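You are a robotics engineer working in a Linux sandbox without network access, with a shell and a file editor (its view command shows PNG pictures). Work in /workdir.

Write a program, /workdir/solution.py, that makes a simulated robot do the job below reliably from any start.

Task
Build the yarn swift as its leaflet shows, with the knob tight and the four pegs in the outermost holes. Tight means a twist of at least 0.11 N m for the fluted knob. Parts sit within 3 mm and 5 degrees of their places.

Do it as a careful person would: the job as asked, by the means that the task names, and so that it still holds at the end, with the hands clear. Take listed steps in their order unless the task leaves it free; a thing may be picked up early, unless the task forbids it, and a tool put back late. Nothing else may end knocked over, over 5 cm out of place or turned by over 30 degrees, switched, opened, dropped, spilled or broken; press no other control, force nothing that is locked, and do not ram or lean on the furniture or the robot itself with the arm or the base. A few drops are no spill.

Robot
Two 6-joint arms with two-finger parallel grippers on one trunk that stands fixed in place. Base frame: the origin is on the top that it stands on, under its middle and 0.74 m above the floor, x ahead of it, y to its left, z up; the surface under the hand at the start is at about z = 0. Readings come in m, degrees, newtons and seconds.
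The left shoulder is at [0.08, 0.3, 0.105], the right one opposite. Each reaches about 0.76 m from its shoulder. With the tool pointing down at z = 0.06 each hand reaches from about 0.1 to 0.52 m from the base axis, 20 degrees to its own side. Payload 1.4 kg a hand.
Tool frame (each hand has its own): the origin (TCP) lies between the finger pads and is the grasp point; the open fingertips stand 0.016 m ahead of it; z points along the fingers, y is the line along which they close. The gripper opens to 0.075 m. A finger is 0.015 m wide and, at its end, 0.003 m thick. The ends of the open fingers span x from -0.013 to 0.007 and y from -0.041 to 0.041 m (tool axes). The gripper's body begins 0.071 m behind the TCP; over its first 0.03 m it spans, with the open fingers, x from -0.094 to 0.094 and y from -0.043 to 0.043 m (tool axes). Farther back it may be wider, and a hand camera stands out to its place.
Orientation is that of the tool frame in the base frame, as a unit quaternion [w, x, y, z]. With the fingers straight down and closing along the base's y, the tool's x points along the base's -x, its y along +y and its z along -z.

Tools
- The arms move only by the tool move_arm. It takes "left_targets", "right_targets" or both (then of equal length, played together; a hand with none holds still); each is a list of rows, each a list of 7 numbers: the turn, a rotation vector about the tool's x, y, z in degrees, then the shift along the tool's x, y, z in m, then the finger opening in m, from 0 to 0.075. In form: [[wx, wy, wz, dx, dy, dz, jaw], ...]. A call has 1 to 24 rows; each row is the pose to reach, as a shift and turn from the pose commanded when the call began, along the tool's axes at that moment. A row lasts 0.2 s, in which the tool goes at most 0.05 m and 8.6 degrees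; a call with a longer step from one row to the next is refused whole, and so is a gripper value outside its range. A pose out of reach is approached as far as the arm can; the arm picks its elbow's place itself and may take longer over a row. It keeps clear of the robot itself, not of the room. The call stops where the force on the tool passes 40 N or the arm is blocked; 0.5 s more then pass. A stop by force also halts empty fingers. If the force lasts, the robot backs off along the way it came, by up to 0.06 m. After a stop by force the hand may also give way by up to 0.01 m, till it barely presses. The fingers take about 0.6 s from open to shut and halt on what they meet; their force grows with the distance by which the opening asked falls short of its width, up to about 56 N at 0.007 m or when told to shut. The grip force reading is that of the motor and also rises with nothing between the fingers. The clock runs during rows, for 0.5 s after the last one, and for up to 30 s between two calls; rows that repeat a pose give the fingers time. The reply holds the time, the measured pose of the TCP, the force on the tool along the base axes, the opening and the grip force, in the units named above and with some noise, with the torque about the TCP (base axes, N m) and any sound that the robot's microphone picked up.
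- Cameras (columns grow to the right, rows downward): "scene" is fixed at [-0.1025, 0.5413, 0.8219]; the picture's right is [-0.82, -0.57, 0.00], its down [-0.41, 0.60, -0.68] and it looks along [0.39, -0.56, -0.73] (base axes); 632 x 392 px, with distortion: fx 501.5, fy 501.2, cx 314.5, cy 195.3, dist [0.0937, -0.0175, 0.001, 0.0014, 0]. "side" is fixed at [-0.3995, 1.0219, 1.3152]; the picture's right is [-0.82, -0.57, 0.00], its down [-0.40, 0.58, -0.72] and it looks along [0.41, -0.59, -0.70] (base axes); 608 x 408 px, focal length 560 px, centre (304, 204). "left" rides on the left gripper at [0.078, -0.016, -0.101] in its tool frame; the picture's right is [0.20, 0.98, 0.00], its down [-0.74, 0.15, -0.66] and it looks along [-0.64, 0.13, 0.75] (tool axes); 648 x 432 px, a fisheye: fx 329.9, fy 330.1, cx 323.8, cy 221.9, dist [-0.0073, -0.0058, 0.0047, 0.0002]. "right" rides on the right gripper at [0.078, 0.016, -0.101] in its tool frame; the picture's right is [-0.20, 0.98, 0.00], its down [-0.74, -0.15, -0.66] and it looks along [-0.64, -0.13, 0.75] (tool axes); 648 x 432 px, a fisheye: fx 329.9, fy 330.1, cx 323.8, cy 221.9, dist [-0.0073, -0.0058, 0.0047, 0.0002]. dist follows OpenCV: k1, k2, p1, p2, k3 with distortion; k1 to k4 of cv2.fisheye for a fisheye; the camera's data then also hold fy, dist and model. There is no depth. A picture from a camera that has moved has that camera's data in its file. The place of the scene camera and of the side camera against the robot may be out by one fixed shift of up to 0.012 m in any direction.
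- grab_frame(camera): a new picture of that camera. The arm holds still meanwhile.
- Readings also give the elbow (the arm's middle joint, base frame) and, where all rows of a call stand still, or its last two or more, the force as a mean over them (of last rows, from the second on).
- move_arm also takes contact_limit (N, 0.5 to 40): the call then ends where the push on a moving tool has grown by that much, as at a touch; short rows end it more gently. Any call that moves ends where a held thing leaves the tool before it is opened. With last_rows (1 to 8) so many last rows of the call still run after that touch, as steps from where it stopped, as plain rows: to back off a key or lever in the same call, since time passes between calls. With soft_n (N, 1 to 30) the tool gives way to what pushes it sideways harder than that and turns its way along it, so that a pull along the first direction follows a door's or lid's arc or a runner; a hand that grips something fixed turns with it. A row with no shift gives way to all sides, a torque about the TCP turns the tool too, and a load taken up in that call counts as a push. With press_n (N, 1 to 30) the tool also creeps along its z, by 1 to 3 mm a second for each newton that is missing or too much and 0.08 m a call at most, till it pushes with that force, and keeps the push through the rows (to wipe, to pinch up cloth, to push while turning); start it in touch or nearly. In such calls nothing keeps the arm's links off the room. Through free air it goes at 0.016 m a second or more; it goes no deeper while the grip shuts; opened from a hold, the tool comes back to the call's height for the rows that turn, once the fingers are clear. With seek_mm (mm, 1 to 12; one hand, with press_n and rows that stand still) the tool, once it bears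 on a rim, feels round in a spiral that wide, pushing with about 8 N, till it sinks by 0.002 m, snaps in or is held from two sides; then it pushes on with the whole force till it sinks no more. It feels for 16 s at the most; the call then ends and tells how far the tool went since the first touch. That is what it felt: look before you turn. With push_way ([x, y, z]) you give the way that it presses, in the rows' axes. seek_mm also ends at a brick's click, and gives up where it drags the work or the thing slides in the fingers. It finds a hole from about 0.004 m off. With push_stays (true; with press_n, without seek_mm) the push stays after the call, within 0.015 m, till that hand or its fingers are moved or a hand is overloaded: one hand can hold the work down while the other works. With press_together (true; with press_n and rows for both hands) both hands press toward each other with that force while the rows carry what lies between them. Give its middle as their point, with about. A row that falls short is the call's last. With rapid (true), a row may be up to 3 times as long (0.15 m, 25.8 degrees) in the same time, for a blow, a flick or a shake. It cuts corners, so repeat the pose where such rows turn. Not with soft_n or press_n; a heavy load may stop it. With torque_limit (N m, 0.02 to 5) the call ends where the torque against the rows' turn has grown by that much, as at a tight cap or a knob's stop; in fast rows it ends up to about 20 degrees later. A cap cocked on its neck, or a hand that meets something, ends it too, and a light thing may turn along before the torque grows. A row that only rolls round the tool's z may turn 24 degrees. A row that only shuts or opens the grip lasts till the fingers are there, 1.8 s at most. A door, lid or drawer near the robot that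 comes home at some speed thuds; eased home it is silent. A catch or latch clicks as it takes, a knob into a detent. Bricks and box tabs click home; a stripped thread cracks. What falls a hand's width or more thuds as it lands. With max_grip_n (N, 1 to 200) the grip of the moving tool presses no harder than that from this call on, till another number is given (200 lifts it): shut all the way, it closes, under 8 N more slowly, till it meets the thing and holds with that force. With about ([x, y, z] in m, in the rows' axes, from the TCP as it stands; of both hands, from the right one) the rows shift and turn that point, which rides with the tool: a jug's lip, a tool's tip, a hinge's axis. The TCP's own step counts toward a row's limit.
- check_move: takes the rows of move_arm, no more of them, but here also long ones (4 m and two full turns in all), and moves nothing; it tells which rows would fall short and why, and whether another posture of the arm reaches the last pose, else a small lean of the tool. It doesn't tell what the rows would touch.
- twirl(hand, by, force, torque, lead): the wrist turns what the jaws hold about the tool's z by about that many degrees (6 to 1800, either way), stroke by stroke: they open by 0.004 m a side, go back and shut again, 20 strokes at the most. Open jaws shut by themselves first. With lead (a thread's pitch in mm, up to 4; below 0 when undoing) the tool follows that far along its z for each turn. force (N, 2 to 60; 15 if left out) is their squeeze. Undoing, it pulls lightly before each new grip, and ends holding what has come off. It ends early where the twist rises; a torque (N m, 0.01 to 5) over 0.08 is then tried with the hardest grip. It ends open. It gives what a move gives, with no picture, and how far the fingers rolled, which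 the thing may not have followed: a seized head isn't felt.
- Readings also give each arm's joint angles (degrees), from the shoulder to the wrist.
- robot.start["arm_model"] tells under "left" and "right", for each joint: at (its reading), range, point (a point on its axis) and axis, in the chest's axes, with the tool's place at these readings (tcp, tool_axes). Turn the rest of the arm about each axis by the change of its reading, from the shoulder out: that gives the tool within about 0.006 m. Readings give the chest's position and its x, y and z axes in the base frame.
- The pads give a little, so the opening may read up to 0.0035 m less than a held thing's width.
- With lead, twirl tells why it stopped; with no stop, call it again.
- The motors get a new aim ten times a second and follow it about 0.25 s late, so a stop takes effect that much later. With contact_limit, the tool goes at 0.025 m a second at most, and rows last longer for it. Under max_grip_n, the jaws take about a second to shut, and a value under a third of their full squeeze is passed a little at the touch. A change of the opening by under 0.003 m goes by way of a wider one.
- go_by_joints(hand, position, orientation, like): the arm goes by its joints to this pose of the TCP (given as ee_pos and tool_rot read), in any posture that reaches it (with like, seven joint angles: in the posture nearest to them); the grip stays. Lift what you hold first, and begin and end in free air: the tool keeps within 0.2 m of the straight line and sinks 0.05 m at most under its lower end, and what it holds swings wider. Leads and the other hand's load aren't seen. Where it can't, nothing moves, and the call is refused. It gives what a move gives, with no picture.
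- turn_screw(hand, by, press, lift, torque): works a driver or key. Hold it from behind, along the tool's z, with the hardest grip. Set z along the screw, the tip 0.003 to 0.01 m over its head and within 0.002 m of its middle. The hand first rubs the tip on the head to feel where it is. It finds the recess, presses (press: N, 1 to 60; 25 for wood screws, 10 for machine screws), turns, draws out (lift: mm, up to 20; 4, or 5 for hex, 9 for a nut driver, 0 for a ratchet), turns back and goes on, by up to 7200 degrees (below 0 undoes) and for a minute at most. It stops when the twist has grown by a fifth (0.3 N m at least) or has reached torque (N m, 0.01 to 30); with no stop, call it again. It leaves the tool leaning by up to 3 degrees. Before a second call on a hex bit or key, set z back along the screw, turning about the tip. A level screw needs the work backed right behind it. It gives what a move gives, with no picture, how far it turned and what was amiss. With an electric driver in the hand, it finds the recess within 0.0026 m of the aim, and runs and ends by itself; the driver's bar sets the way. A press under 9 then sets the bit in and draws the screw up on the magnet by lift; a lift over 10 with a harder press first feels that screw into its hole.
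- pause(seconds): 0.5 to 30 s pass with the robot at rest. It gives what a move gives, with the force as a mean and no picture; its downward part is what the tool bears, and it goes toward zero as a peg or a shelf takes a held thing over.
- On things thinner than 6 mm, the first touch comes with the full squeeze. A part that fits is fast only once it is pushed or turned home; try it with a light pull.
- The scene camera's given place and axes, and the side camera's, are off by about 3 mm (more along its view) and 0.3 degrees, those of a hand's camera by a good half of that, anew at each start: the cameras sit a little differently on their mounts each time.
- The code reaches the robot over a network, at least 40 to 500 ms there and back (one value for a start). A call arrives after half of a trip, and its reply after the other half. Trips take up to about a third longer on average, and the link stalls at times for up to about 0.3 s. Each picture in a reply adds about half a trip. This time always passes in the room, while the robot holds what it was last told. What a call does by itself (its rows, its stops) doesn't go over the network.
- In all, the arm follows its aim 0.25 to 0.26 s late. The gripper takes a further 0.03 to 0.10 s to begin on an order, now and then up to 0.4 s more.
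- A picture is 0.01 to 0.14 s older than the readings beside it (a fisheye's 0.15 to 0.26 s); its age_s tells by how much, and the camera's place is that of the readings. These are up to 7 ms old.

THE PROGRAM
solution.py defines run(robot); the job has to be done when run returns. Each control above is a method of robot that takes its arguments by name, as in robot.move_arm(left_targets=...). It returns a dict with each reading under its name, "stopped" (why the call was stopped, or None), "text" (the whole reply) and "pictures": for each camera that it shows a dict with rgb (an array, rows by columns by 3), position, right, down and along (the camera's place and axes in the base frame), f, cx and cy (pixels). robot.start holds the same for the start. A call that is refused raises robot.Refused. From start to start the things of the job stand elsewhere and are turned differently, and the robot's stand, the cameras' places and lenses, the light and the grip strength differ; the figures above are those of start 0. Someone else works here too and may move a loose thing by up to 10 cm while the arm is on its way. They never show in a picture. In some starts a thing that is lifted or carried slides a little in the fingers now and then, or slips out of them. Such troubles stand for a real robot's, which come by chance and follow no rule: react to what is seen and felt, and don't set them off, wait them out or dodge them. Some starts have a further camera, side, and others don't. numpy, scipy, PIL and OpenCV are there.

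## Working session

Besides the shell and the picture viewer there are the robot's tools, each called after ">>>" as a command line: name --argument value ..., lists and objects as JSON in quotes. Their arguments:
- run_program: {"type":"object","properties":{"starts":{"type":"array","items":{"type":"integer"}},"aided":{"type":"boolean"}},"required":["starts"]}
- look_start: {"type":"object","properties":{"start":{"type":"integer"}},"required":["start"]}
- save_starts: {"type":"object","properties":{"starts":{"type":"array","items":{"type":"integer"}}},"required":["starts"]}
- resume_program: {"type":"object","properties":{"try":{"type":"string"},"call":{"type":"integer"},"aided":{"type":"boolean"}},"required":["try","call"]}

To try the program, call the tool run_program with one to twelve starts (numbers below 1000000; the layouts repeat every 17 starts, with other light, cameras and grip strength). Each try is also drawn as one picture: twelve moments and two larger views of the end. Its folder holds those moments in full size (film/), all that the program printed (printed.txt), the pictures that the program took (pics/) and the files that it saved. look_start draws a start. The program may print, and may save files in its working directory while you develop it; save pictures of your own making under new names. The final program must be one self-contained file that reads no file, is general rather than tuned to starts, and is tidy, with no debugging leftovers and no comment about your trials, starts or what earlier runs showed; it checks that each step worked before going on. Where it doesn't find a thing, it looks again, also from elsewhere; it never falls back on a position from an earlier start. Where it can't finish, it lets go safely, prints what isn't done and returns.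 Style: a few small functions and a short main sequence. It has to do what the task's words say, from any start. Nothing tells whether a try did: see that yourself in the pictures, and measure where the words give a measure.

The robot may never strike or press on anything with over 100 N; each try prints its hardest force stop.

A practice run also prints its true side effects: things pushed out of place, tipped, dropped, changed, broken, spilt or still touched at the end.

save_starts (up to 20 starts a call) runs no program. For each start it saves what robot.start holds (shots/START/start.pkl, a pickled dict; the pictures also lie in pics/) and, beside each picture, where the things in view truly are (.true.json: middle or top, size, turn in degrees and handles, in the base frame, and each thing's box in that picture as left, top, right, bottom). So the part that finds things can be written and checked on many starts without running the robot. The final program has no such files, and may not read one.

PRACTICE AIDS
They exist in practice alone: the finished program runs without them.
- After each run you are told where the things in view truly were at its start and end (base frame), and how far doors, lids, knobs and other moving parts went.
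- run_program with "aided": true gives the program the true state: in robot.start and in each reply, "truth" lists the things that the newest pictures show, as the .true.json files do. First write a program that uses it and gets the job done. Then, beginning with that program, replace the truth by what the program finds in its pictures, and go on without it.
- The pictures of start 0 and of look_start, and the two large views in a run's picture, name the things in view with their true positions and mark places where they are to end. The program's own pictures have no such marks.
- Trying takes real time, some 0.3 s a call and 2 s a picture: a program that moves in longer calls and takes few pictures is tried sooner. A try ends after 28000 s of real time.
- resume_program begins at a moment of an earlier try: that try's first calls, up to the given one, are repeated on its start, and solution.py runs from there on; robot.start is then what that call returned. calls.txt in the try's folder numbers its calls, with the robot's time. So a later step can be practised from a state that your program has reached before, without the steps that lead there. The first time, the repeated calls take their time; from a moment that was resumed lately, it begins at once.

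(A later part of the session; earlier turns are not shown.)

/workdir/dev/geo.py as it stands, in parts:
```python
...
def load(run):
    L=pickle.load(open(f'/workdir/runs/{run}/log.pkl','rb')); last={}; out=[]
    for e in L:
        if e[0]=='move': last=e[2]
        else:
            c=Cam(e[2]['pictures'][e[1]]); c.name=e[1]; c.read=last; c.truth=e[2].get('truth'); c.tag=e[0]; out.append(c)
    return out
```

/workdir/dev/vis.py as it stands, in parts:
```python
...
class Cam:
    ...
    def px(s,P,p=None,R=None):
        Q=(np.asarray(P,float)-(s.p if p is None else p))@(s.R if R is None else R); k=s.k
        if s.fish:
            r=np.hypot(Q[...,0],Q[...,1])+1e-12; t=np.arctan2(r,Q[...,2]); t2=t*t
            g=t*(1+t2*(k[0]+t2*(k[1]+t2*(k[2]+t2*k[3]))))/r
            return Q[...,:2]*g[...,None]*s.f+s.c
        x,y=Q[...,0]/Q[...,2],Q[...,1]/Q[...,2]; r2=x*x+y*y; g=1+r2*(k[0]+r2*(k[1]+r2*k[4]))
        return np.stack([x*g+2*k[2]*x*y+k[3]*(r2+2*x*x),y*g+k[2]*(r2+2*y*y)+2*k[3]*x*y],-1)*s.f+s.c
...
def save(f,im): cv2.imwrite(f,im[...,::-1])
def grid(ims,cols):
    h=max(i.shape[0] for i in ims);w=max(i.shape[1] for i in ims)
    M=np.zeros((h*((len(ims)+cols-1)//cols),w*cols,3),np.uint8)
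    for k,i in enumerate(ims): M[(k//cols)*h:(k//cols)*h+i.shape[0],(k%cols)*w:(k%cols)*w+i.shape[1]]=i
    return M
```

>>> run_program --starts '[23,24,25,26,27,28,29,30,31,32,33]' --aided true

```text
start 23: the program ran to its end; ended at 47 s after 33 calls; force stops 0; side effects: none; picture: runs/018_start23/film.png
truly, at the start (base frame, m): swift foot middle [0.4, 0.031, 0.045], turned 44.0 degrees; thick spacer middle [0.232, 0.11, 0.011], turned -73.0 degrees; nylon washer middle [0.4, -0.23, 0.004], turned 154.0 degrees; lower swift arm middle [0.384, 0.338, 0.01], turned -178.0 degrees; upper swift arm middle [0.25, -0.137, 0.01], turned 4.0 degrees; swift peg middle [0.363, 0.195, 0.072], turned -88.0 degrees; swift peg middle [0.407, 0.197, 0.072], turned -88.0 degrees; swift peg middle [0.452, 0.198, 0.072], turned -88.0 degrees; swift peg middle [0.497, 0.2, 0.072], turned -88.0 degrees; fluted knob middle [0.18, -0.063, 0.013], turned -167.0 degrees; peg block middle [0.43, 0.197, 0.012], turned -88.0 degrees; tulip bloom middle [0.4, 0.55, 0.02], turned -90.0 degrees; tulip bloom middle [0.3, 0.55, 0.02], turned -90.0 degrees; leaflet middle [0.643, 0.057, 0.133], turned -90.0 degrees; tulip bloom middle [0.35, 0.625, 0.02], turned -90.0 degrees; tulip bloom middle [0.45, 0.625, 0.02], turned -90.0 degrees
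truly, at the end (base frame, m): swift foot middle [0.4, 0.031, 0.045], turned 44.0 degrees; thick spacer middle [0.232, 0.11, 0.011], turned -73.0 degrees; nylon washer middle [0.4, -0.23, 0.004], turned 154.0 degrees; lower swift arm middle [0.384, 0.338, 0.01], turned -178.0 degrees; upper swift arm middle [0.25, -0.137, 0.01], turned 4.0 degrees; swift peg middle [0.363, 0.195, 0.072], turned -88.0 degrees; swift peg middle [0.407, 0.197, 0.072], turned -88.0 degrees; swift peg middle [0.452, 0.198, 0.072], turned -88.0 degrees; swift peg middle [0.497, 0.2, 0.072], turned -88.0 degrees; fluted knob middle [0.18, -0.063, 0.013], turned -167.0 degrees; tulip bloom middle [0.3, 0.55, 0.02], turned -90.0 degrees; tulip bloom middle [0.25, 0.625, 0.02], turned -90.0 degrees; tulip bloom middle [0.4, 0.55, 0.02], turned -90.0 degrees; tulip bloom middle [0.35, 0.625, 0.02], turned -90.0 degrees; tulip bloom middle [0.45, 0.625, 0.02], turned -90.0 degrees; peg block middle [0.43, 0.197, 0.012], turned -88.0 degrees
real 73.7586178779602

start 24: the program ran to its end; ended at 40 s after 33 calls; force stops 0; side effects: none; picture: runs/018_start24/film.png
truly, at the start (base frame, m): swift foot middle [0.265, -0.014, 0.045], turned -67.0 degrees; thick spacer middle [0.278, -0.169, 0.011], turned -12.0 degrees; nylon washer middle [0.362, -0.205, 0.004], turned 21.0 degrees; lower swift arm middle [0.408, 0.359, 0.01], turned 4.0 degrees; upper swift arm middle [0.459, -0.185, 0.01], turned -88.0 degrees; swift peg middle [0.255, 0.175, 0.072], turned -93.0 degrees; swift peg middle [0.3, 0.172, 0.072], turned -93.0 degrees; swift peg middle [0.345, 0.17, 0.072], turned -93.0 degrees; swift peg middle [0.39, 0.167, 0.072], turned -93.0 degrees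; fluted knob middle [0.346, -0.355, 0.013], turned -147.0 degrees; peg block middle [0.323, 0.171, 0.012], turned -93.0 degrees; tulip bloom middle [0.4, 0.45, 0.02], turned -90.0 degrees; tulip bloom middle [0.3, 0.45, 0.02], turned -90.0 degrees; tulip bloom middle [0.35, 0.525, 0.02], turned -90.0 degrees; tulip bloom middle [0.45, 0.525, 0.02], turned -90.0 degrees; tulip bloom middle [0.25, 0.525, 0.02], turned -90.0 degrees
truly, at the end (base frame, m): swift foot middle [0.265, -0.014, 0.045], turned -67.0 degrees; thick spacer middle [0.278, -0.169, 0.011], turned -12.0 degrees; nylon washer middle [0.362, -0.205, 0.004], turned 21.0 degrees; lower swift arm middle [0.408, 0.359, 0.01], turned 4.0 degrees; upper swift arm middle [0.459, -0.185, 0.01], turned -88.0 degrees; swift peg middle [0.255, 0.175, 0.072], turned -93.0 degrees; swift peg middle [0.3, 0.172, 0.072], turned -93.0 degrees; swift peg middle [0.345, 0.17, 0.072], turned -93.0 degrees; swift peg middle [0.39, 0.167, 0.072], turned -93.0 degrees; fluted knob middle [0.346, -0.355, 0.013], turned -147.0 degrees; tulip bloom middle [0.3, 0.45, 0.02], turned -90.0 degrees; tulip bloom middle [0.25, 0.525, 0.02], turned -90.0 degrees; tulip bloom middle [0.35, 0.525, 0.02], turned -90.0 degrees; tulip bloom middle [0.4, 0.45, 0.02], turned -90.0 degrees; peg block middle [0.323, 0.171, 0.012], turned -93.0 degrees; tulip bloom middle [0.45, 0.525, 0.02], turned -90.0 degrees
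real 69.72724151611328

start 25: the program ran to its end; ended at 59 s after 33 calls; force stops 0; side effects: none; picture: runs/018_start25/film.png
truly, at the start (base frame, m): swift foot middle [0.324, -0.116, 0.045], turned 5.0 degrees; thick spacer middle [0.192, -0.181, 0.011], turned -3.0 degrees; nylon washer middle [0.113, -0.172, 0.004], turned 112.0 degrees; lower swift arm middle [0.333, 0.189, 0.01], turned 8.0 degrees; upper swift arm middle [0.391, -0.39, 0.01], turned 4.0 degrees; swift peg middle [0.281, 0.06, 0.072], turned -98.0 degrees; swift peg middle [0.326, 0.054, 0.072], turned -98.0 degrees; swift peg middle [0.37, 0.048, 0.072], turned -98.0 degrees; swift peg middle [0.415, 0.041, 0.072], turned -98.0 degrees; fluted knob middle [0.312, -0.283, 0.013], turned -67.0 degrees; tulip bloom middle [0.4, 0.35, 0.02], turned -90.0 degrees; tulip bloom middle [0.3, 0.35, 0.02], turned -90.0 degrees; tulip bloom middle [0.35, 0.425, 0.02], turned -90.0 degrees; tulip bloom middle [0.45, 0.425, 0.02], turned -90.0 degrees; tulip bloom middle [0.25, 0.425, 0.02], turned -90.0 degrees; leaflet middle [0.595, -0.122, 0.133], turned -90.0 degrees
truly, at the end (base frame, m): swift foot middle [0.324, -0.116, 0.045], turned 5.0 degrees; thick spacer middle [0.192, -0.181, 0.011], turned -3.0 degrees; nylon washer middle [0.113, -0.172, 0.004], turned 112.0 degrees; lower swift arm middle [0.333, 0.189, 0.01], turned 8.0 degrees; upper swift arm middle [0.391, -0.39, 0.01], turned 4.0 degrees; swift peg middle [0.281, 0.06, 0.072], turned -98.0 degrees; swift peg middle [0.326, 0.054, 0.072], turned -98.0 degrees; swift peg middle [0.37, 0.048, 0.072], turned -98.0 degrees; swift peg middle [0.415, 0.041, 0.072], turned -98.0 degrees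; fluted knob middle [0.312, -0.283, 0.013], turned -67.0 degrees; tulip bloom middle [0.25, 0.425, 0.02], turned -90.0 degrees; tulip bloom middle [0.3, 0.35, 0.02], turned -90.0 degrees; tulip bloom middle [0.35, 0.425, 0.02], turned -90.0 degrees; soil pad middle [0.245, 0.65, 0.026], turned -90.0 degrees; tulip bloom middle [0.4, 0.35, 0.02], turned -90.0 degrees; tulip bloom middle [0.45, 0.425, 0.02], turned -90.0 degrees
real 82.47333598136902

start 26: the program ran to its end; ended at 42 s after 33 calls; force stops 1, the hardest at 40 N; side effects: none; picture: runs/018_start26/film.png
truly, at the start (base frame, m): swift foot middle [0.384, 0.199, 0.045], turned -97.0 degrees; thick spacer middle [0.165, 0.17, 0.011], turned -151.0 degrees; nylon washer middle [0.316, 0.022, 0.004], turned 84.0 degrees; lower swift arm middle [0.45, 0.531, 0.01], turned 12.0 degrees; upper swift arm middle [0.256, -0.139, 0.01], turned -18.0 degrees; swift peg middle [0.332, 0.372, 0.072], turned -99.0 degrees; swift peg middle [0.376, 0.365, 0.072], turned -99.0 degrees; swift peg middle [0.421, 0.358, 0.072], turned -99.0 degrees; swift peg middle [0.465, 0.351, 0.072], turned -99.0 degrees; fluted knob middle [0.222, 0.267, 0.013], turned -161.0 degrees; tulip bloom middle [0.3, 0.65, 0.02], turned -90.0 degrees; tulip bloom middle [0.25, 0.725, 0.02], turned -90.0 degrees; tulip bloom middle [0.35, 0.725, 0.02], turned -90.0 degrees; tulip bloom middle [0.4, 0.65, 0.02], turned -90.0 degrees; tulip bloom middle [0.45, 0.725, 0.02], turned -90.0 degrees; peg block middle [0.399, 0.361, 0.012], turned -99.0 degrees
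truly, at the end (base frame, m): swift foot middle [0.384, 0.199, 0.045], turned -97.0 degrees; thick spacer middle [0.165, 0.17, 0.011], turned -151.0 degrees; nylon washer middle [0.316, 0.022, 0.004], turned 84.0 degrees; lower swift arm middle [0.45, 0.531, 0.01], turned 12.0 degrees; upper swift arm middle [0.256, -0.139, 0.01], turned -18.0 degrees; swift peg middle [0.332, 0.372, 0.072], turned -99.0 degrees; swift peg middle [0.376, 0.365, 0.072], turned -99.0 degrees; swift peg middle [0.421, 0.358, 0.072], turned -99.0 degrees; swift peg middle [0.465, 0.351, 0.072], turned -99.0 degrees; fluted knob middle [0.222, 0.267, 0.013], turned -161.0 degrees; peg block middle [0.399, 0.361, 0.012], turned -99.0 degrees; tulip bloom middle [0.3, 0.65, 0.02], turned -90.0 degrees; tulip bloom middle [0.25, 0.725, 0.02], turned -90.0 degrees; tulip bloom middle [0.4, 0.65, 0.02], turned -90.0 degrees; tulip bloom middle [0.35, 0.725, 0.02], turned -90.0 degrees; tulip bloom middle [0.45, 0.725, 0.02], turned -90.0 degrees
real 70.83295512199402

start 27: the program ran to its end; ended at 41 s after 33 calls; force stops 0; side effects: none; picture: runs/018_start27/film.png
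truly, at the start (base frame, m): swift foot middle [0.405, 0.001, 0.045], turned -12.0 degrees; thick spacer middle [0.324, -0.194, 0.011], turned -100.0 degrees; nylon washer middle [0.24, 0.002, 0.004], turned -131.0 degrees; lower swift arm middle [0.366, 0.294, 0.01], turned -8.0 degrees; upper swift arm middle [0.414, -0.366, 0.01], turned 0.0 degrees; swift peg middle [0.306, 0.154, 0.072], turned -90.0 degrees; swift peg middle [0.351, 0.153, 0.072], turned -90.0 degrees; swift peg middle [0.396, 0.153, 0.072], turned -90.0 degrees; swift peg middle [0.441, 0.153, 0.072], turned -90.0 degrees; fluted knob middle [0.403, -0.2, 0.013], turned 136.0 degrees; peg block middle [0.374, 0.153, 0.012], turned -90.0 degrees; tulip bloom middle [0.4, 0.45, 0.02], turned -90.0 degrees; tulip bloom middle [0.3, 0.45, 0.02], turned -90.0 degrees; tulip bloom middle [0.35, 0.525, 0.02], turned -90.0 degrees; tulip bloom middle [0.45, 0.525, 0.02], turned -90.0 degrees; tulip bloom middle [0.25, 0.525, 0.02], turned -90.0 degrees
truly, at the end (base frame, m): swift foot middle [0.405, 0.001, 0.045], turned -12.0 degrees; thick spacer middle [0.324, -0.194, 0.011], turned -100.0 degrees; nylon washer middle [0.24, 0.002, 0.004], turned -131.0 degrees; lower swift arm middle [0.366, 0.294, 0.01], turned -8.0 degrees; upper swift arm middle [0.414, -0.366, 0.01], turned 0.0 degrees; swift peg middle [0.306, 0.154, 0.072], turned -90.0 degrees; swift peg middle [0.351, 0.153, 0.072], turned -90.0 degrees; swift peg middle [0.396, 0.153, 0.072], turned -90.0 degrees; swift peg middle [0.441, 0.153, 0.072], turned -90.0 degrees; fluted knob middle [0.403, -0.2, 0.013], turned 136.0 degrees; tulip bloom middle [0.25, 0.525, 0.02], turned -90.0 degrees; tulip bloom middle [0.3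, 0.45, 0.02], turned -90.0 degrees; tulip bloom middle [0.35, 0.525, 0.02], turned -90.0 degrees; tulip bloom middle [0.4, 0.45, 0.02], turned -90.0 degrees; tulip bloom middle [0.45, 0.525, 0.02], turned -90.0 degrees; soil pad middle [0.245, 0.75, 0.026], turned -90.0 degrees
real 71.21804881095886

start 28: the program ran to its end; ended at 44 s after 33 calls; force stops 0; side effects: none; picture: runs/018_start28/film.png
truly, at the start (base frame, m): swift foot middle [0.227, 0.0, 0.045], turned 176.0 degrees; thick spacer middle [0.194, -0.211, 0.011], turned 31.0 degrees; nylon washer middle [0.206, -0.134, 0.004], turned 72.0 degrees; lower swift arm middle [0.417, 0.286, 0.01], turned 4.0 degrees; upper swift arm middle [0.414, -0.219, 0.01], turned -96.0 degrees; swift peg middle [0.319, 0.139, 0.072], turned -82.0 degrees; swift peg middle [0.363, 0.145, 0.072], turned -82.0 degrees; swift peg middle [0.408, 0.152, 0.072], turned -82.0 degrees; swift peg middle [0.452, 0.159, 0.072], turned -82.0 degrees; fluted knob middle [0.504, -0.158, 0.013], turned -52.0 degrees; tulip bloom middle [0.4, 0.45, 0.02], turned -90.0 degrees; peg block middle [0.386, 0.149, 0.012], turned -82.0 degrees; tulip bloom middle [0.3, 0.45, 0.02], turned -90.0 degrees; tulip bloom middle [0.35, 0.525, 0.02], turned -90.0 degrees; tulip bloom middle [0.45, 0.525, 0.02], turned -90.0 degrees; tulip bloom middle [0.25, 0.525, 0.02], turned -90.0 degrees
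truly, at the end (base frame, m): swift foot middle [0.227, 0.0, 0.045], turned 176.0 degrees; thick spacer middle [0.194, -0.211, 0.011], turned 31.0 degrees; nylon washer middle [0.206, -0.134, 0.004], turned 72.0 degrees; lower swift arm middle [0.417, 0.286, 0.01], turned 4.0 degrees; upper swift arm middle [0.414, -0.219, 0.01], turned -96.0 degrees; swift peg middle [0.319, 0.139, 0.072], turned -82.0 degrees; swift peg middle [0.363, 0.145, 0.072], turned -82.0 degrees; swift peg middle [0.408, 0.152, 0.072], turned -82.0 degrees; swift peg middle [0.452, 0.159, 0.072], turned -82.0 degrees; fluted knob middle [0.504, -0.158, 0.013], turned -52.0 degrees; tulip bloom middle [0.25, 0.525, 0.02], turned -90.0 degrees; tulip bloom middle [0.3, 0.45, 0.02], turned -90.0 degrees; tulip bloom middle [0.4, 0.45, 0.02], turned -90.0 degrees; peg block middle [0.386, 0.149, 0.012], turned -82.0 degrees
real 72.1424286365509

start 29: the program ran to its end; ended at 56 s after 33 calls; force stops 0; side effects: none; picture: runs/018_start29/film.png
truly, at the start (base frame, m): swift foot middle [0.36, 0.008, 0.045], turned -95.0 degrees; thick spacer middle [0.157, -0.224, 0.011], turned -46.0 degrees; nylon washer middle [0.434, -0.135, 0.004], turned 9.0 degrees; lower swift arm middle [0.405, 0.302, 0.01], turned -20.0 degrees; upper swift arm middle [0.35, -0.375, 0.01], turned 58.0 degrees; swift peg middle [0.319, 0.155, 0.072], turned -95.0 degrees; swift peg middle [0.364, 0.151, 0.072], turned -95.0 degrees; swift peg middle [0.409, 0.147, 0.072], turned -95.0 degrees; swift peg middle [0.454, 0.143, 0.072], turned -95.0 degrees; fluted knob middle [0.139, -0.079, 0.013], turned -32.0 degrees; tulip bloom middle [0.4, 0.45, 0.02], turned -90.0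 degrees; peg block middle [0.386, 0.149, 0.012], turned -95.0 degrees; tulip bloom middle [0.3, 0.45, 0.02], turned -90.0 degrees; tulip bloom middle [0.35, 0.525, 0.02], turned -90.0 degrees; tulip bloom middle [0.45, 0.525, 0.02], turned -90.0 degrees; tulip bloom middle [0.25, 0.525, 0.02], turned -90.0 degrees
truly, at the end (base frame, m): swift foot middle [0.36, 0.008, 0.045], turned -95.0 degrees; thick spacer middle [0.157, -0.224, 0.011], turned -46.0 degrees; nylon washer middle [0.434, -0.135, 0.004], turned 9.0 degrees; lower swift arm middle [0.405, 0.302, 0.01], turned -20.0 degrees; upper swift arm middle [0.35, -0.375, 0.01], turned 58.0 degrees; swift peg middle [0.319, 0.155, 0.072], turned -95.0 degrees; swift peg middle [0.364, 0.151, 0.072], turned -95.0 degrees; swift peg middle [0.409, 0.147, 0.072], turned -95.0 degrees; swift peg middle [0.454, 0.143, 0.072], turned -95.0 degrees; fluted knob middle [0.139, -0.079, 0.013], turned -32.0 degrees; tulip bloom middle [0.25, 0.525, 0.02], turned -90.0 degrees; tulip bloom middle [0.3, 0.45, 0.02], turned -90.0 degrees; tulip bloom middle [0.35, 0.525, 0.02], turned -90.0 degrees; tulip bloom middle [0.4, 0.45, 0.02], turned -90.0 degrees; tulip bloom middle [0.45, 0.525, 0.02], turned -90.0 degrees; soil pad middle [0.245, 0.75, 0.026], turned -90.0 degrees
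real 78.99199891090393

start 30: the program ran to its end; ended at 44 s after 33 calls; force stops 0; side effects: none; picture: runs/018_start30/film.png
truly, at the start (base frame, m): swift foot middle [0.393, -0.25, 0.045], turned 152.0 degrees; thick spacer middle [0.213, -0.246, 0.011], turned -175.0 degrees; nylon washer middle [0.238, -0.149, 0.004], turned -102.0 degrees; lower swift arm middle [0.454, 0.117, 0.01], turned 178.0 degrees; upper swift arm middle [0.24, -0.483, 0.01], turned 0.0 degrees; swift peg middle [0.229, -0.028, 0.072], turned -108.0 degrees; swift peg middle [0.272, -0.042, 0.072], turned -108.0 degrees; swift peg middle [0.314, -0.056, 0.072], turned -108.0 degrees; swift peg middle [0.357, -0.07, 0.072], turned -108.0 degrees; fluted knob middle [0.232, -0.324, 0.013], turned -167.0 degrees; tulip bloom middle [0.4, 0.25, 0.02], turned -90.0 degrees; tulip bloom middle [0.35, 0.325, 0.02], turned -90.0 degrees; tulip bloom middle [0.45, 0.325, 0.02], turned -90.0 degrees; tulip bloom middle [0.3, 0.25, 0.02], turned -90.0 degrees; tulip bloom middle [0.25, 0.325, 0.02], turned -90.0 degrees; leaflet middle [0.633, -0.217, 0.133], turned -87.0 degrees
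truly, at the end (base frame, m): swift foot middle [0.393, -0.25, 0.045], turned 152.0 degrees; thick spacer middle [0.213, -0.246, 0.011], turned -175.0 degrees; nylon washer middle [0.238, -0.149, 0.004], turned -102.0 degrees; lower swift arm middle [0.454, 0.117, 0.01], turned 178.0 degrees; upper swift arm middle [0.24, -0.483, 0.01], turned 0.0 degrees; swift peg middle [0.229, -0.028, 0.072], turned -108.0 degrees; swift peg middle [0.272, -0.042, 0.072], turned -108.0 degrees; swift peg middle [0.314, -0.056, 0.072], turned -108.0 degrees; swift peg middle [0.357, -0.07, 0.072], turned -108.0 degrees; fluted knob middle [0.232, -0.324, 0.013], turned -167.0 degrees; tulip bloom middle [0.25, 0.325, 0.02], turned -90.0 degrees; soil pad middle [0.245, 0.55, 0.026], turned -90.0 degrees; tulip bloom middle [0.35, 0.325, 0.02], turned -90.0 degrees; tulip bloom middle [0.3, 0.25, 0.02], turned -90.0 degrees; clay planter middle [0.37, 0.55, 0.023], turned -90.0 degrees; tulip bloom middle [0.4, 0.25, 0.02], turned -90.0 degrees
real 74.68048357963562

start 31: the program ran to its end; ended at 41 s after 33 calls; force stops 0; side effects: none; picture: runs/018_start31/film.png
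truly, at the start (base frame, m): swift foot middle [0.327, -0.169, 0.045], turned -79.0 degrees; thick spacer middle [0.175, -0.193, 0.011], turned 64.0 degrees; nylon washer middle [0.446, -0.333, 0.004], turned -169.0 degrees; lower swift arm middle [0.357, 0.14, 0.01], turned -1.0 degrees; upper swift arm middle [0.435, -0.492, 0.01], turned -168.0 degrees; swift peg middle [0.119, 0.002, 0.072], turned -100.0 degrees; swift peg middle [0.163, -0.006, 0.072], turned -100.0 degrees; swift peg middle [0.207, -0.014, 0.072], turned -100.0 degrees; swift peg middle [0.251, -0.022, 0.072], turned -100.0 degrees; fluted knob middle [0.332, -0.328, 0.013], turned 163.0 degrees; tulip bloom middle [0.35, 0.3, 0.02], turned -90.0 degrees; tulip bloom middle [0.4, 0.375, 0.02], turned -90.0 degrees; tulip bloom middle [0.3, 0.375, 0.02], turned -90.0 degrees; tulip bloom middle [0.25, 0.3, 0.02], turned -90.0 degrees; tulip bloom middle [0.2, 0.375, 0.02], turned -90.0 degrees; leaflet middle [0.603, -0.17, 0.133], turned -90.0 degrees
truly, at the end (base frame, m): swift foot middle [0.327, -0.169, 0.045], turned -79.0 degrees; thick spacer middle [0.175, -0.193, 0.011], turned 64.0 degrees; nylon washer middle [0.446, -0.333, 0.004], turned -169.0 degrees; lower swift arm middle [0.357, 0.14, 0.01], turned -1.0 degrees; upper swift arm middle [0.435, -0.492, 0.01], turned -168.0 degrees; swift peg middle [0.119, 0.002, 0.072], turned -100.0 degrees; swift peg middle [0.163, -0.006, 0.072], turned -100.0 degrees; swift peg middle [0.207, -0.014, 0.072], turned -100.0 degrees; swift peg middle [0.251, -0.022, 0.072], turned -100.0 degrees; fluted knob middle [0.332, -0.328, 0.013], turned 163.0 degrees; tulip bloom middle [0.2, 0.375, 0.02], turned -90.0 degrees; tulip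 bloom middle [0.3, 0.375, 0.02], turned -90.0 degrees; tulip bloom middle [0.25, 0.3, 0.02], turned -90.0 degrees; soil pad middle [0.195, 0.6, 0.026], turned -90.0 degrees; tulip bloom middle [0.35, 0.3, 0.02], turned -90.0 degrees; clay planter middle [0.32, 0.6, 0.023], turned -90.0 degrees
real 69.00934648513794

start 32: the program ran to its end; ended at 40 s after 33 calls; force stops 0; side effects: none; picture: runs/018_start32/film.png
truly, at the start (base frame, m): swift foot middle [0.185, 0.145, 0.045], turned 7.0 degrees; thick spacer middle [0.126, -0.016, 0.011], turned -162.0 degrees; nylon washer middle [0.283, -0.002, 0.004], turned 9.0 degrees; lower swift arm middle [0.314, 0.492, 0.01], turned -5.0 degrees; upper swift arm middle [0.483, -0.152, 0.01], turned -177.0 degrees; swift peg middle [0.356, 0.253, 0.072], turned -65.0 degrees; swift peg middle [0.397, 0.273, 0.072], turned -65.0 degrees; swift peg middle [0.437, 0.292, 0.072], turned -65.0 degrees; swift peg middle [0.478, 0.311, 0.072], turned -65.0 degrees; fluted knob middle [0.405, 0.091, 0.013], turned -126.0 degrees; tulip bloom middle [0.3, 0.65, 0.02], turned -90.0 degrees; tulip bloom middle [0.25, 0.725, 0.02], turned -90.0 degrees; tulip bloom middle [0.4, 0.65, 0.02], turned -90.0 degrees; tulip bloom middle [0.35, 0.725, 0.02], turned -90.0 degrees; peg block middle [0.417, 0.282, 0.012], turned -65.0 degrees; tulip bloom middle [0.45, 0.725, 0.02], turned -90.0 degrees
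truly, at the end (base frame, m): swift foot middle [0.185, 0.145, 0.045], turned 7.0 degrees; thick spacer middle [0.126, -0.016, 0.011], turned -162.0 degrees; nylon washer middle [0.283, -0.002, 0.004], turned 9.0 degrees; lower swift arm middle [0.314, 0.492, 0.01], turned -5.0 degrees; upper swift arm middle [0.483, -0.152, 0.01], turned -177.0 degrees; swift peg middle [0.356, 0.253, 0.072], turned -65.0 degrees; swift peg middle [0.397, 0.273, 0.072], turned -65.0 degrees; swift peg middle [0.437, 0.292, 0.072], turned -65.0 degrees; swift peg middle [0.478, 0.311, 0.072], turned -65.0 degrees; fluted knob middle [0.405, 0.091, 0.013], turned -126.0 degrees; tulip bloom middle [0.3, 0.65, 0.02], turned -90.0 degrees; peg block middle [0.417, 0.282, 0.012], turned -65.0 degrees; tulip bloom middle [0.25, 0.725, 0.02], turned -90.0 degrees; tulip bloom middle [0.4, 0.65, 0.02], turned -90.0 degrees; tulip bloom middle [0.35, 0.725, 0.02], turned -90.0 degrees
real 67.1316545009613

start 33: the program ran to its end; ended at 53 s after 33 calls; force stops 0; side effects: none; picture: runs/018_start33/film.png
truly, at the start (base frame, m): swift foot middle [0.291, -0.123, 0.045], turned -119.0 degrees; thick spacer middle [0.345, -0.508, 0.011], turned -61.0 degrees; nylon washer middle [0.121, -0.2, 0.004], turned 161.0 degrees; lower swift arm middle [0.377, 0.182, 0.01], turned 178.0 degrees; upper swift arm middle [0.32, -0.395, 0.01], turned -1.0 degrees; swift peg middle [0.186, 0.082, 0.072], turned -101.0 degrees; swift peg middle [0.231, 0.074, 0.072], turned -101.0 degrees; swift peg middle [0.275, 0.065, 0.072], turned -101.0 degrees; swift peg middle [0.319, 0.057, 0.072], turned -101.0 degrees; fluted knob middle [0.245, -0.279, 0.013],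 turned -6.0 degrees; tulip bloom middle [0.3, 0.35, 0.02], turned -90.0 degrees; tulip bloom middle [0.35, 0.425, 0.02], turned -90.0 degrees; leaflet middle [0.516, -0.116, 0.133], turned -90.0 degrees; tulip bloom middle [0.25, 0.425, 0.02], turned -90.0 degrees; tulip bloom middle [0.2, 0.35, 0.02], turned -90.0 degrees; peg block middle [0.253, 0.07, 0.012], turned -101.0 degrees
truly, at the end (base frame, m): swift foot middle [0.291, -0.123, 0.045], turned -119.0 degrees; thick spacer middle [0.345, -0.508, 0.011], turned -61.0 degrees; nylon washer middle [0.121, -0.2, 0.004], turned 161.0 degrees; lower swift arm middle [0.377, 0.182, 0.01], turned 178.0 degrees; upper swift arm middle [0.32, -0.395, 0.01], turned -1.0 degrees; swift peg middle [0.186, 0.082, 0.072], turned -101.0 degrees; swift peg middle [0.231, 0.074, 0.072], turned -101.0 degrees; swift peg middle [0.275, 0.065, 0.072], turned -101.0 degrees; swift peg middle [0.319, 0.057, 0.072], turned -101.0 degrees; fluted knob middle [0.245, -0.279, 0.013], turned -6.0 degrees; tulip bloom middle [0.15, 0.425, 0.02], turned -90.0 degrees; tulip bloom middle [0.25, 0.425, 0.02], turned -90.0 degrees; tulip bloom middle [0.2, 0.35, 0.02], turned -90.0 degrees; tulip bloom middle [0.3, 0.35, 0.02], turned -90.0 degrees; tulip bloom middle [0.35, 0.425, 0.02], turned -90.0 degrees; soil pad middle [0.145, 0.65, 0.026], turned -90.0 degrees
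real 78.26007676124573
```

```bash
cd /workdir/dev; python lay.py
```

```text
{'peg block', 'swift peg', 'clay planter', 'thick spacer', 'upper swift arm', 'fluted knob', 'leaflet', 'lower swift arm', 'swift foot', 'nylon washer', 'tulip bloom'}
```

```bash
cd /workdir; cat runs/018_start26/calls.txt | cut -c1-200; python - <<'E'
import pickle
L=pickle.load(open('runs/018_start26/log.pkl','rb'))
for e in L:
    if e[0]=='move' and (e[2]['stopped'] or 0): print(e[1],e[2]['text'],e[3])
print(L[0][2]['text'])
E
```

```text
1 2.6 s move_arm
2 4.2 s move_arm
3 5.5 s move_arm
4 7.0 s move_arm
5 8.4 s move_arm
6 10.6 s move_arm
7 11.8 s move_arm
8 11.9 s grab_frame
9 13.2 s move_arm
10 13.3 s grab_frame
11 15.8 s move_arm
12 15.9 s grab_frame
13 17.1 s move_arm
14 17.2 s grab_frame
15 19.0 s move_arm
16 19.1 s grab_frame
17 21.6 s move_arm
18 21.7 s grab_frame
19 26.6 s move_arm
20 27.7 s move_arm
21 27.8 s grab_frame
22 28.8 s move_arm
23 28.9 s grab_frame
24 31.0 s move_arm
25 31.1 s grab_frame
26 32.4 s move_arm
27 32.5 s grab_frame
28 34.2 s move_arm
29 34.3 s grab_frame
30 36.8 s move_arm
31 36.9 s grab_frame
32 41.7 s move_arm
33 41.8 s grab_frame
right time_s: 10.6
left_ee_pos: [0.1689, 0.4305, 0.2102]
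left_tool_rot: [0.16, -0.415, 0.892, 0.075]
left_wrist_force: [-1.1, 0.2, -1.2]
left_wrist_torque: [-0.02, -0.04, 0.01]
left_gripper_width: 0.0
left_grip_force: 44.4
left_joint angles: [-50.0, -26.8, 0.0, 104.6, 81.9, 90.1, -0.1]
left_elbow: [-0.004, 0.2242, 0.3412]
right_ee_pos: [0.2073, -0.3857, 0.2114]
right_tool_rot: [0.179, 0.258, 0.949, -0.026]
right_wrist_force: [2.4, 3.3, 0.0]
right_wrist_torque: [0.07, 0.0, 0.01]
right_gripper_width: 0.0
right_grip_force: 0.0
right_joint angles: [-32.8, -26.9, 0.0, 104.5, 81.8, 86.7, -1.9]
right_elbow: [-0.0229, -0.246, 0.341]
right joints allow a turn about the tool's z of: [130.0, -130.0]
the right forearm leant on something, up to 43 N
chest position: [-0.0001, -0.0002, 0.105]
chest axes: [[1.0, -0.0002, 0.0], [0.0002, 1.0, 0.0], [0.0, 0.0, 1.0]]
hardest press of base, trunk or arm so far: 42 N
stops so far: 1, the hardest at 40 N
stopped in row 8 (right hand): the force on the tool passed its limit at 40 N (the readings are from after the stop); the commanded pose is now the measured one [ 0.16927389 -0.43022756  0.21      ]
right time_s: 27.7
left_ee_pos: [0.1683, 0.4296, 0.2098]
left_tool_rot: [0.156, -0.414, 0.893, 0.076]
left_wrist_force: [-0.1, -0.1, 0.6]
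left_wrist_torque: [-0.03, -0.02, -0.01]
left_gripper_width: 0.0
left_grip_force: 45.3
left_joint angles: [-49.8, -26.7, 0.0, 104.7, 82.1, 90.3, -0.1]
left_elbow: [-0.0042, 0.2252, 0.341]
right_ee_pos: [0.2045, -0.39, 0.2114]
right_tool_rot: [0.176, 0.218, 0.959, -0.037]
right_wrist_force: [2.2, 3.5, -0.9]
right_wrist_torque: [0.05, -0.01, 0.01]
right_gripper_width: 0.0
right_grip_force: 0.0
right_joint angles: [-32.9, -26.9, 0.0, 104.5, 81.9, 87.2, -6.7]
right_elbow: [-0.0229, -0.246, 0.341]
right joints allow a turn about the tool's z of: [140.0, -120.0]
the right forearm leant on something, up to 44 N
chest position: [-0.0001, -0.0001, 0.105]
chest axes: [[1.0, -0.0001, 0.0], [0.0001, 1.0, 0.0], [0.0, 0.0, 1.0]]
hardest press of base, trunk or arm so far: 42 N
stops so far: 2, the hardest at 40 N
stopped in row 2 (right hand): the arm was blocked (forearm on something outside); the commanded pose is now the measured one [ 0.18020815 -0.42020815  0.21      ]
right time_s: 28.8
left_ee_pos: [0.1682, 0.4297, 0.2099]
left_tool_rot: [0.157, -0.415, 0.893, 0.075]
left_wrist_force: [-1.2, -0.1, -0.1]
left_wrist_torque: [0.03, 0.01, 0.02]
left_gripper_width: 0.0
left_grip_force: 45.0
left_joint angles: [-49.8, -26.7, 0.0, 104.7, 82.1, 90.3, -0.1]
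left_elbow: [-0.0042, 0.2252, 0.341]
right_ee_pos: [0.2046, -0.388, 0.2094]
right_tool_rot: [0.167, 0.228, 0.959, -0.035]
right_wrist_force: [-0.4, 1.0, -0.5]
right_wrist_torque: [0.0, -0.01, 0.01]
right_gripper_width: 0.0
right_grip_force: 0.1
right_joint angles: [-32.3, -26.4, 0.0, 104.5, 82.3, 87.6, -5.2]
right_elbow: [-0.022, -0.248, 0.342]
right joints allow a turn about the tool's z of: [140.0, -130.0]
the right forearm leant on something, up to 12 N
chest position: [-0.0001, -0.0001, 0.105]
chest axes: [[1.0, 0.0, 0.0], [0.0, 1.0, 0.0], [0.0, 0.0, 1.0]]
hardest press of base, trunk or arm so far: 42 N
stops so far: 3, the hardest at 40 N
stopped in row 2 (right hand): the arm was blocked; the commanded pose is now the measured one [ 0.21974775 -0.35814342  0.168     ]
right time_s: 41.7
left_ee_pos: [0.1686, 0.4294, 0.2099]
left_tool_rot: [0.156, -0.413, 0.894, 0.075]
left_wrist_force: [-0.7, 0.6, 0.0]
left_wrist_torque: [0.02, 0.02, -0.04]
left_gripper_width: 0.0
left_grip_force: 45.4
left_joint angles: [-49.7, -26.7, 0.0, 104.7, 82.1, 90.3, 0.0]
left_elbow: [-0.004, 0.225, 0.3409]
right_ee_pos: [0.2036, -0.388, 0.2031]
right_tool_rot: [0.143, 0.254, 0.956, -0.039]
right_wrist_force: [-0.1, 3.7, -1.2]
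right_wrist_torque: [-0.03, 0.03, 0.09]
right_gripper_width: 0.0
right_grip_force: 0.1
right_joint angles: [-31.4, -25.0, 0.0, 105.1, 82.8, 89.6, -1.5]
right_elbow: [-0.018, -0.2522, 0.344]
right joints allow a turn about the tool's z of: [130.0, -130.0]
the right forearm leant on something, up to 36 N
chest position: [-0.0001, -0.0001, 0.105]
chest axes: [[1.0, -0.0001, 0.0], [0.0001, 1.0, 0.0], [0.0, 0.0, 1.0]]
hardest press of base, trunk or arm so far: 42 N
stops so far: 4, the hardest at 40 N
stopped in row 21 (right hand): the arm was blocked (forearm on something outside); the commanded pose is now the measured one [ 0.16927389 -0.43022756  0.21      ]
time_s: 2.6
left_ee_pos: [0.1937, 0.5806, 0.1899]
left_tool_rot: [0.147, -0.524, 0.834, 0.094]
left_wrist_force: [2.2, 1.4, -1.5]
left_wrist_torque: [0.07, 0.05, 0.09]
left_gripper_width: 0.0
left_grip_force: 45.5
left_joint angles: [-64.4, 1.1, 0.0, 88.5, 70.3, 90.1, -0.2]
left_elbow: [0.071, 0.323, 0.3691]
right_ee_pos: [0.3977, -0.2971, 0.1197]
right_tool_rot: [-0.014, 0.0, 1.0, 0.003]
right_wrist_force: [-0.3, -1.3, 1.0]
right_wrist_torque: [-0.02, 0.02, 0.04]
right_gripper_width: 0.075
right_grip_force: 0.1
right_joint angles: [0.3, 26.3, 0.0, 73.6, 81.8, 89.7, 0.4]
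right_elbow: [0.197, -0.2989, 0.342]
left joints allow a turn about the tool's z of: [120.0, -120.0]
chest position: [-0.0001, -0.0001, 0.105]
chest axes: [[1.0, 0.0, 0.0], [0.0, 1.0, 0.0], [0.0, 0.0, 1.0]]
```

View /workdir/runs/018_start26/film.png

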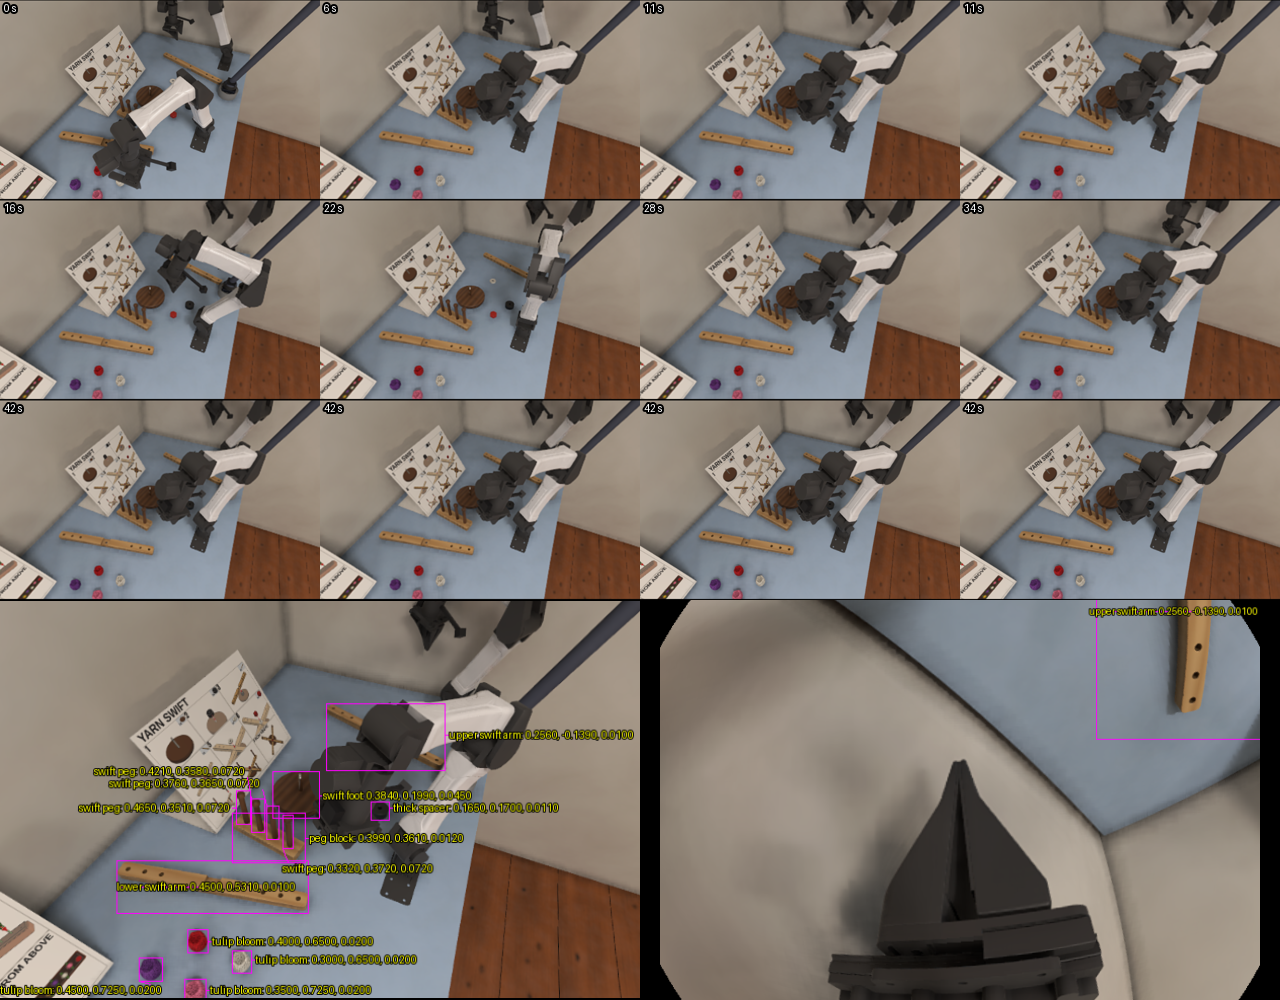

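View /workdir/pics/m.png

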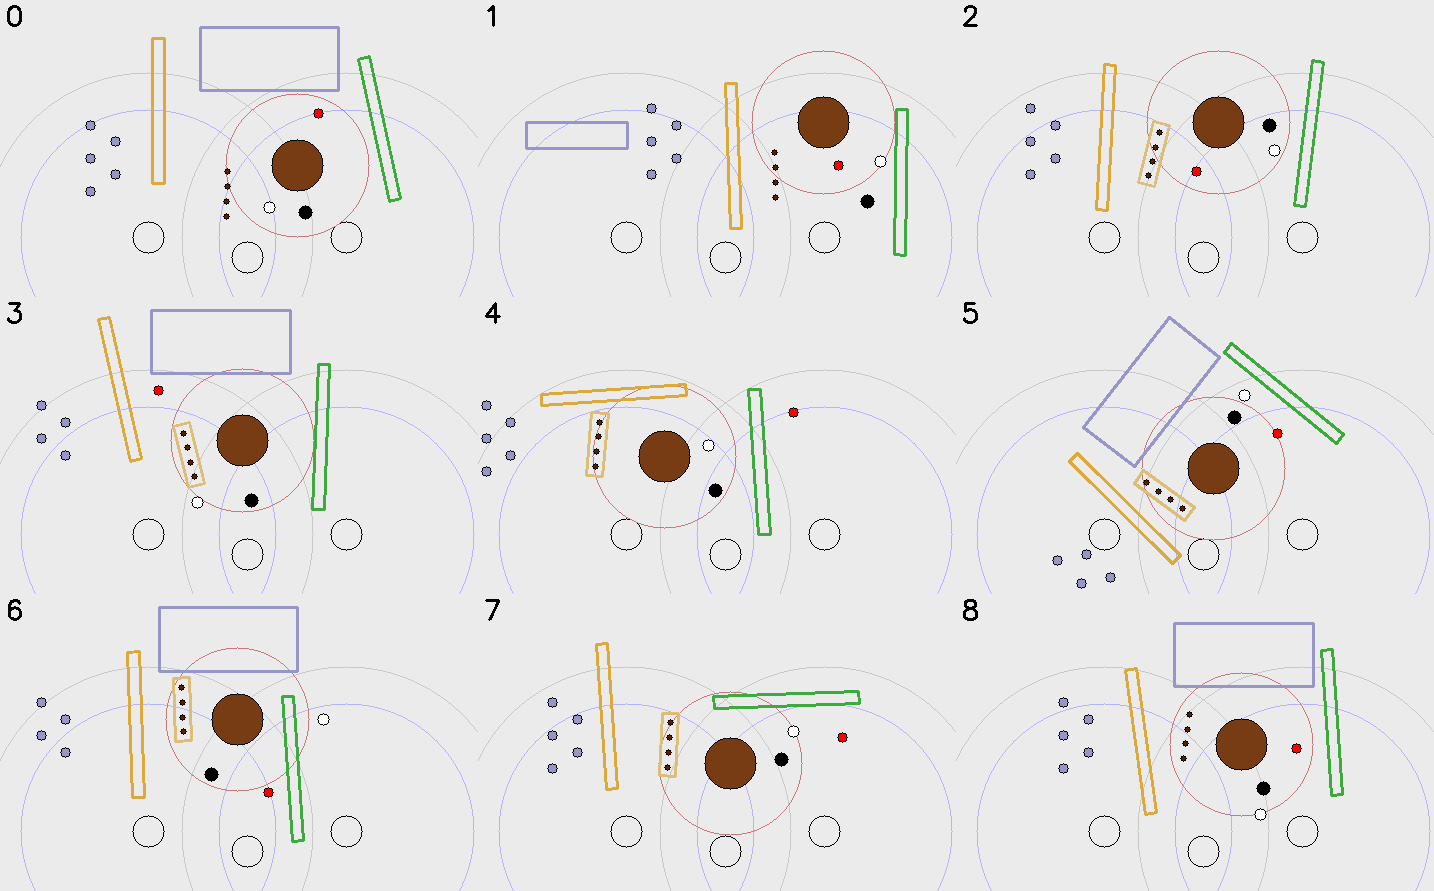

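View /workdir/pics/m2.png

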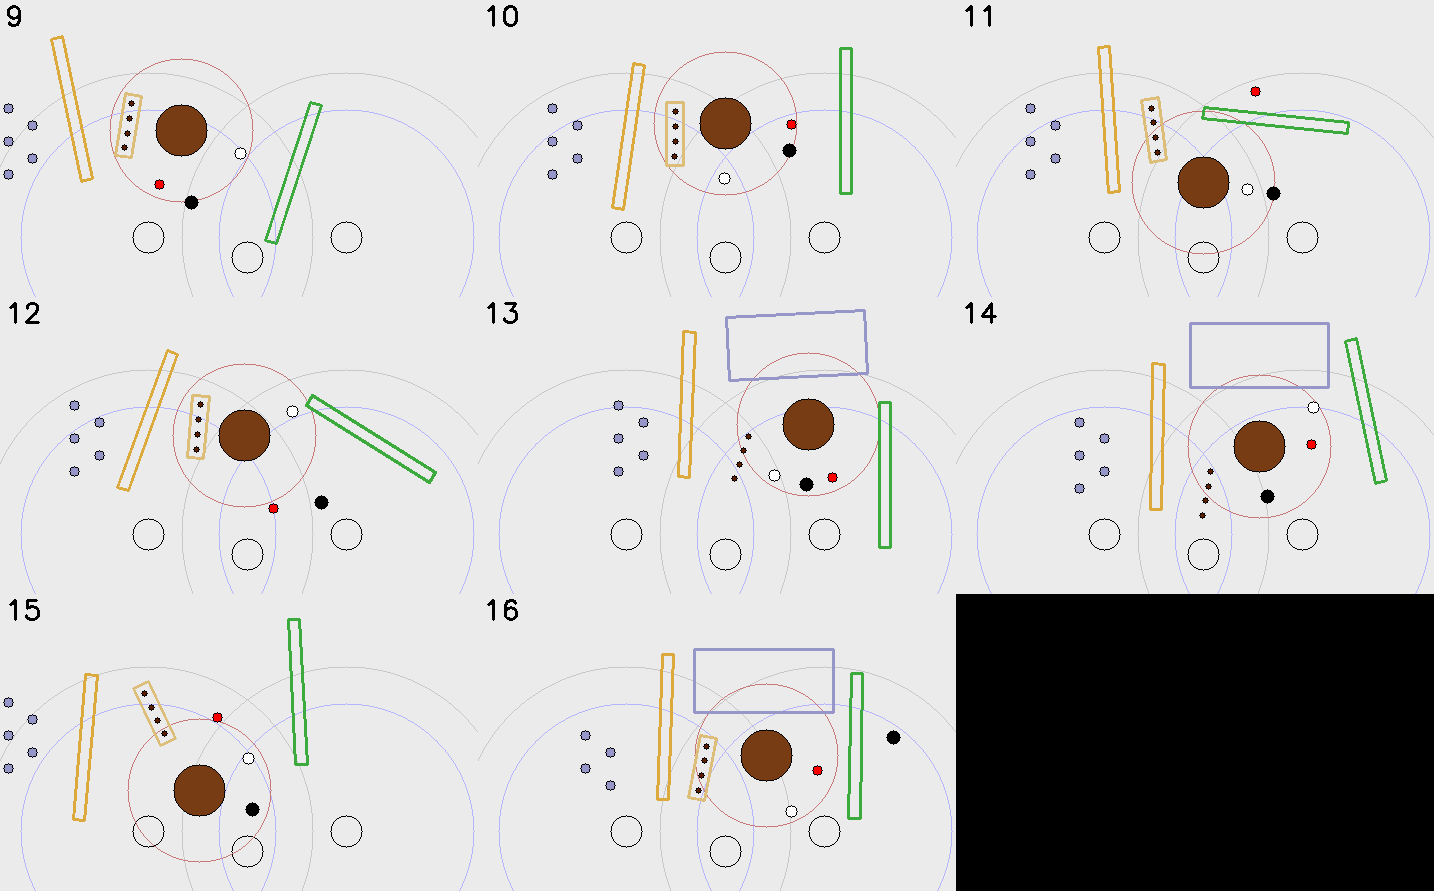

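```bash
cd /workdir/dev; cat > /tmp/a.py <<'E'
import sys; sys.path.insert(0,'/workdir/dev')
from geo import *
import glob
ims=[]
for s in range(17,34):
    run=glob.glob(f'/workdir/runs/01[78]_start{s}')[0].split('/')[-1]
    C=load(run); c=C[-1]
    k=260; X,Y=np.meshgrid(np.arange(0.95,-0.35,-1/k),np.arange(0.95,-0.95,-1/k),indexing='ij')
    u=c.px(np.stack([X,Y,0*X],-1)).astype(np.float32)
    im=cv2.remap(c.rgb,u[...,0],u[...,1],cv2.INTER_LINEAR)
    for y in(-0.5,0,0.5): cv2.line(im,(int((0.95-y)*k),0),(int((0.95-y)*k),999),(0,255,0),1)
    for x in(0,0.5): cv2.line(im,(0,int((0.95-x)*k)),(999,int((0.95-x)*k)),(0,255,0),1)
    cv2.putText(im,str(s-17),(5,25),0,0.9,(255,255,0),2)
    ims.append(im); print(s-17,c.p,c.R[:,2].round(2))
save('/workdir/pics/m.png',grid(ims[:9],3)); save('/workdir/pics/m2.png',grid(ims[9:],3))
E
python /tmp/a.py
```

```text
0 [-0.1978  0.5831  0.7039] [ 0.45 -0.65 -0.61]
1 [0.1156 0.4856 0.8976] [ 0.12 -0.61 -0.78]
2 [0.1131 0.1247 1.0585] [ 0.18 -0.16 -0.97]
3 [0.3749 1.0485 1.03  ] [-0.05 -0.71 -0.7 ]
4 [0.4967 1.0499 1.0695] [-0.14 -0.64 -0.75]
5 [-0.9719  0.1995  1.1623] [ 0.76 -0.14 -0.64]
6 [ 0.0094 -0.3925  0.899 ] [ 0.33  0.43 -0.84]
7 [0.4337 0.8947 1.0712] [-0.1  -0.65 -0.76]
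8 [-0.2483 -0.618   0.8345] [ 0.53  0.47 -0.7 ]
9 [0.0676 0.8103 0.7812] [ 0.26 -0.61 -0.75]
10 [-0.5895  1.6189  1.3429] [ 0.41 -0.71 -0.57]
11 [-0.0876  0.329   0.9373] [ 0.4  -0.43 -0.81]
12 [-0.1334  1.1079  1.322 ] [ 0.26 -0.62 -0.74]
13 [0.4932 0.5315 0.9021] [-0.18 -0.64 -0.75]
14 [-0.1557  0.566   1.2873] [ 0.34 -0.48 -0.81]
15 [0.3424 0.7643 0.8791] [-0.1  -0.6  -0.79]
16 [-0.2836  0.513   1.1606] [ 0.39 -0.45 -0.81]
```

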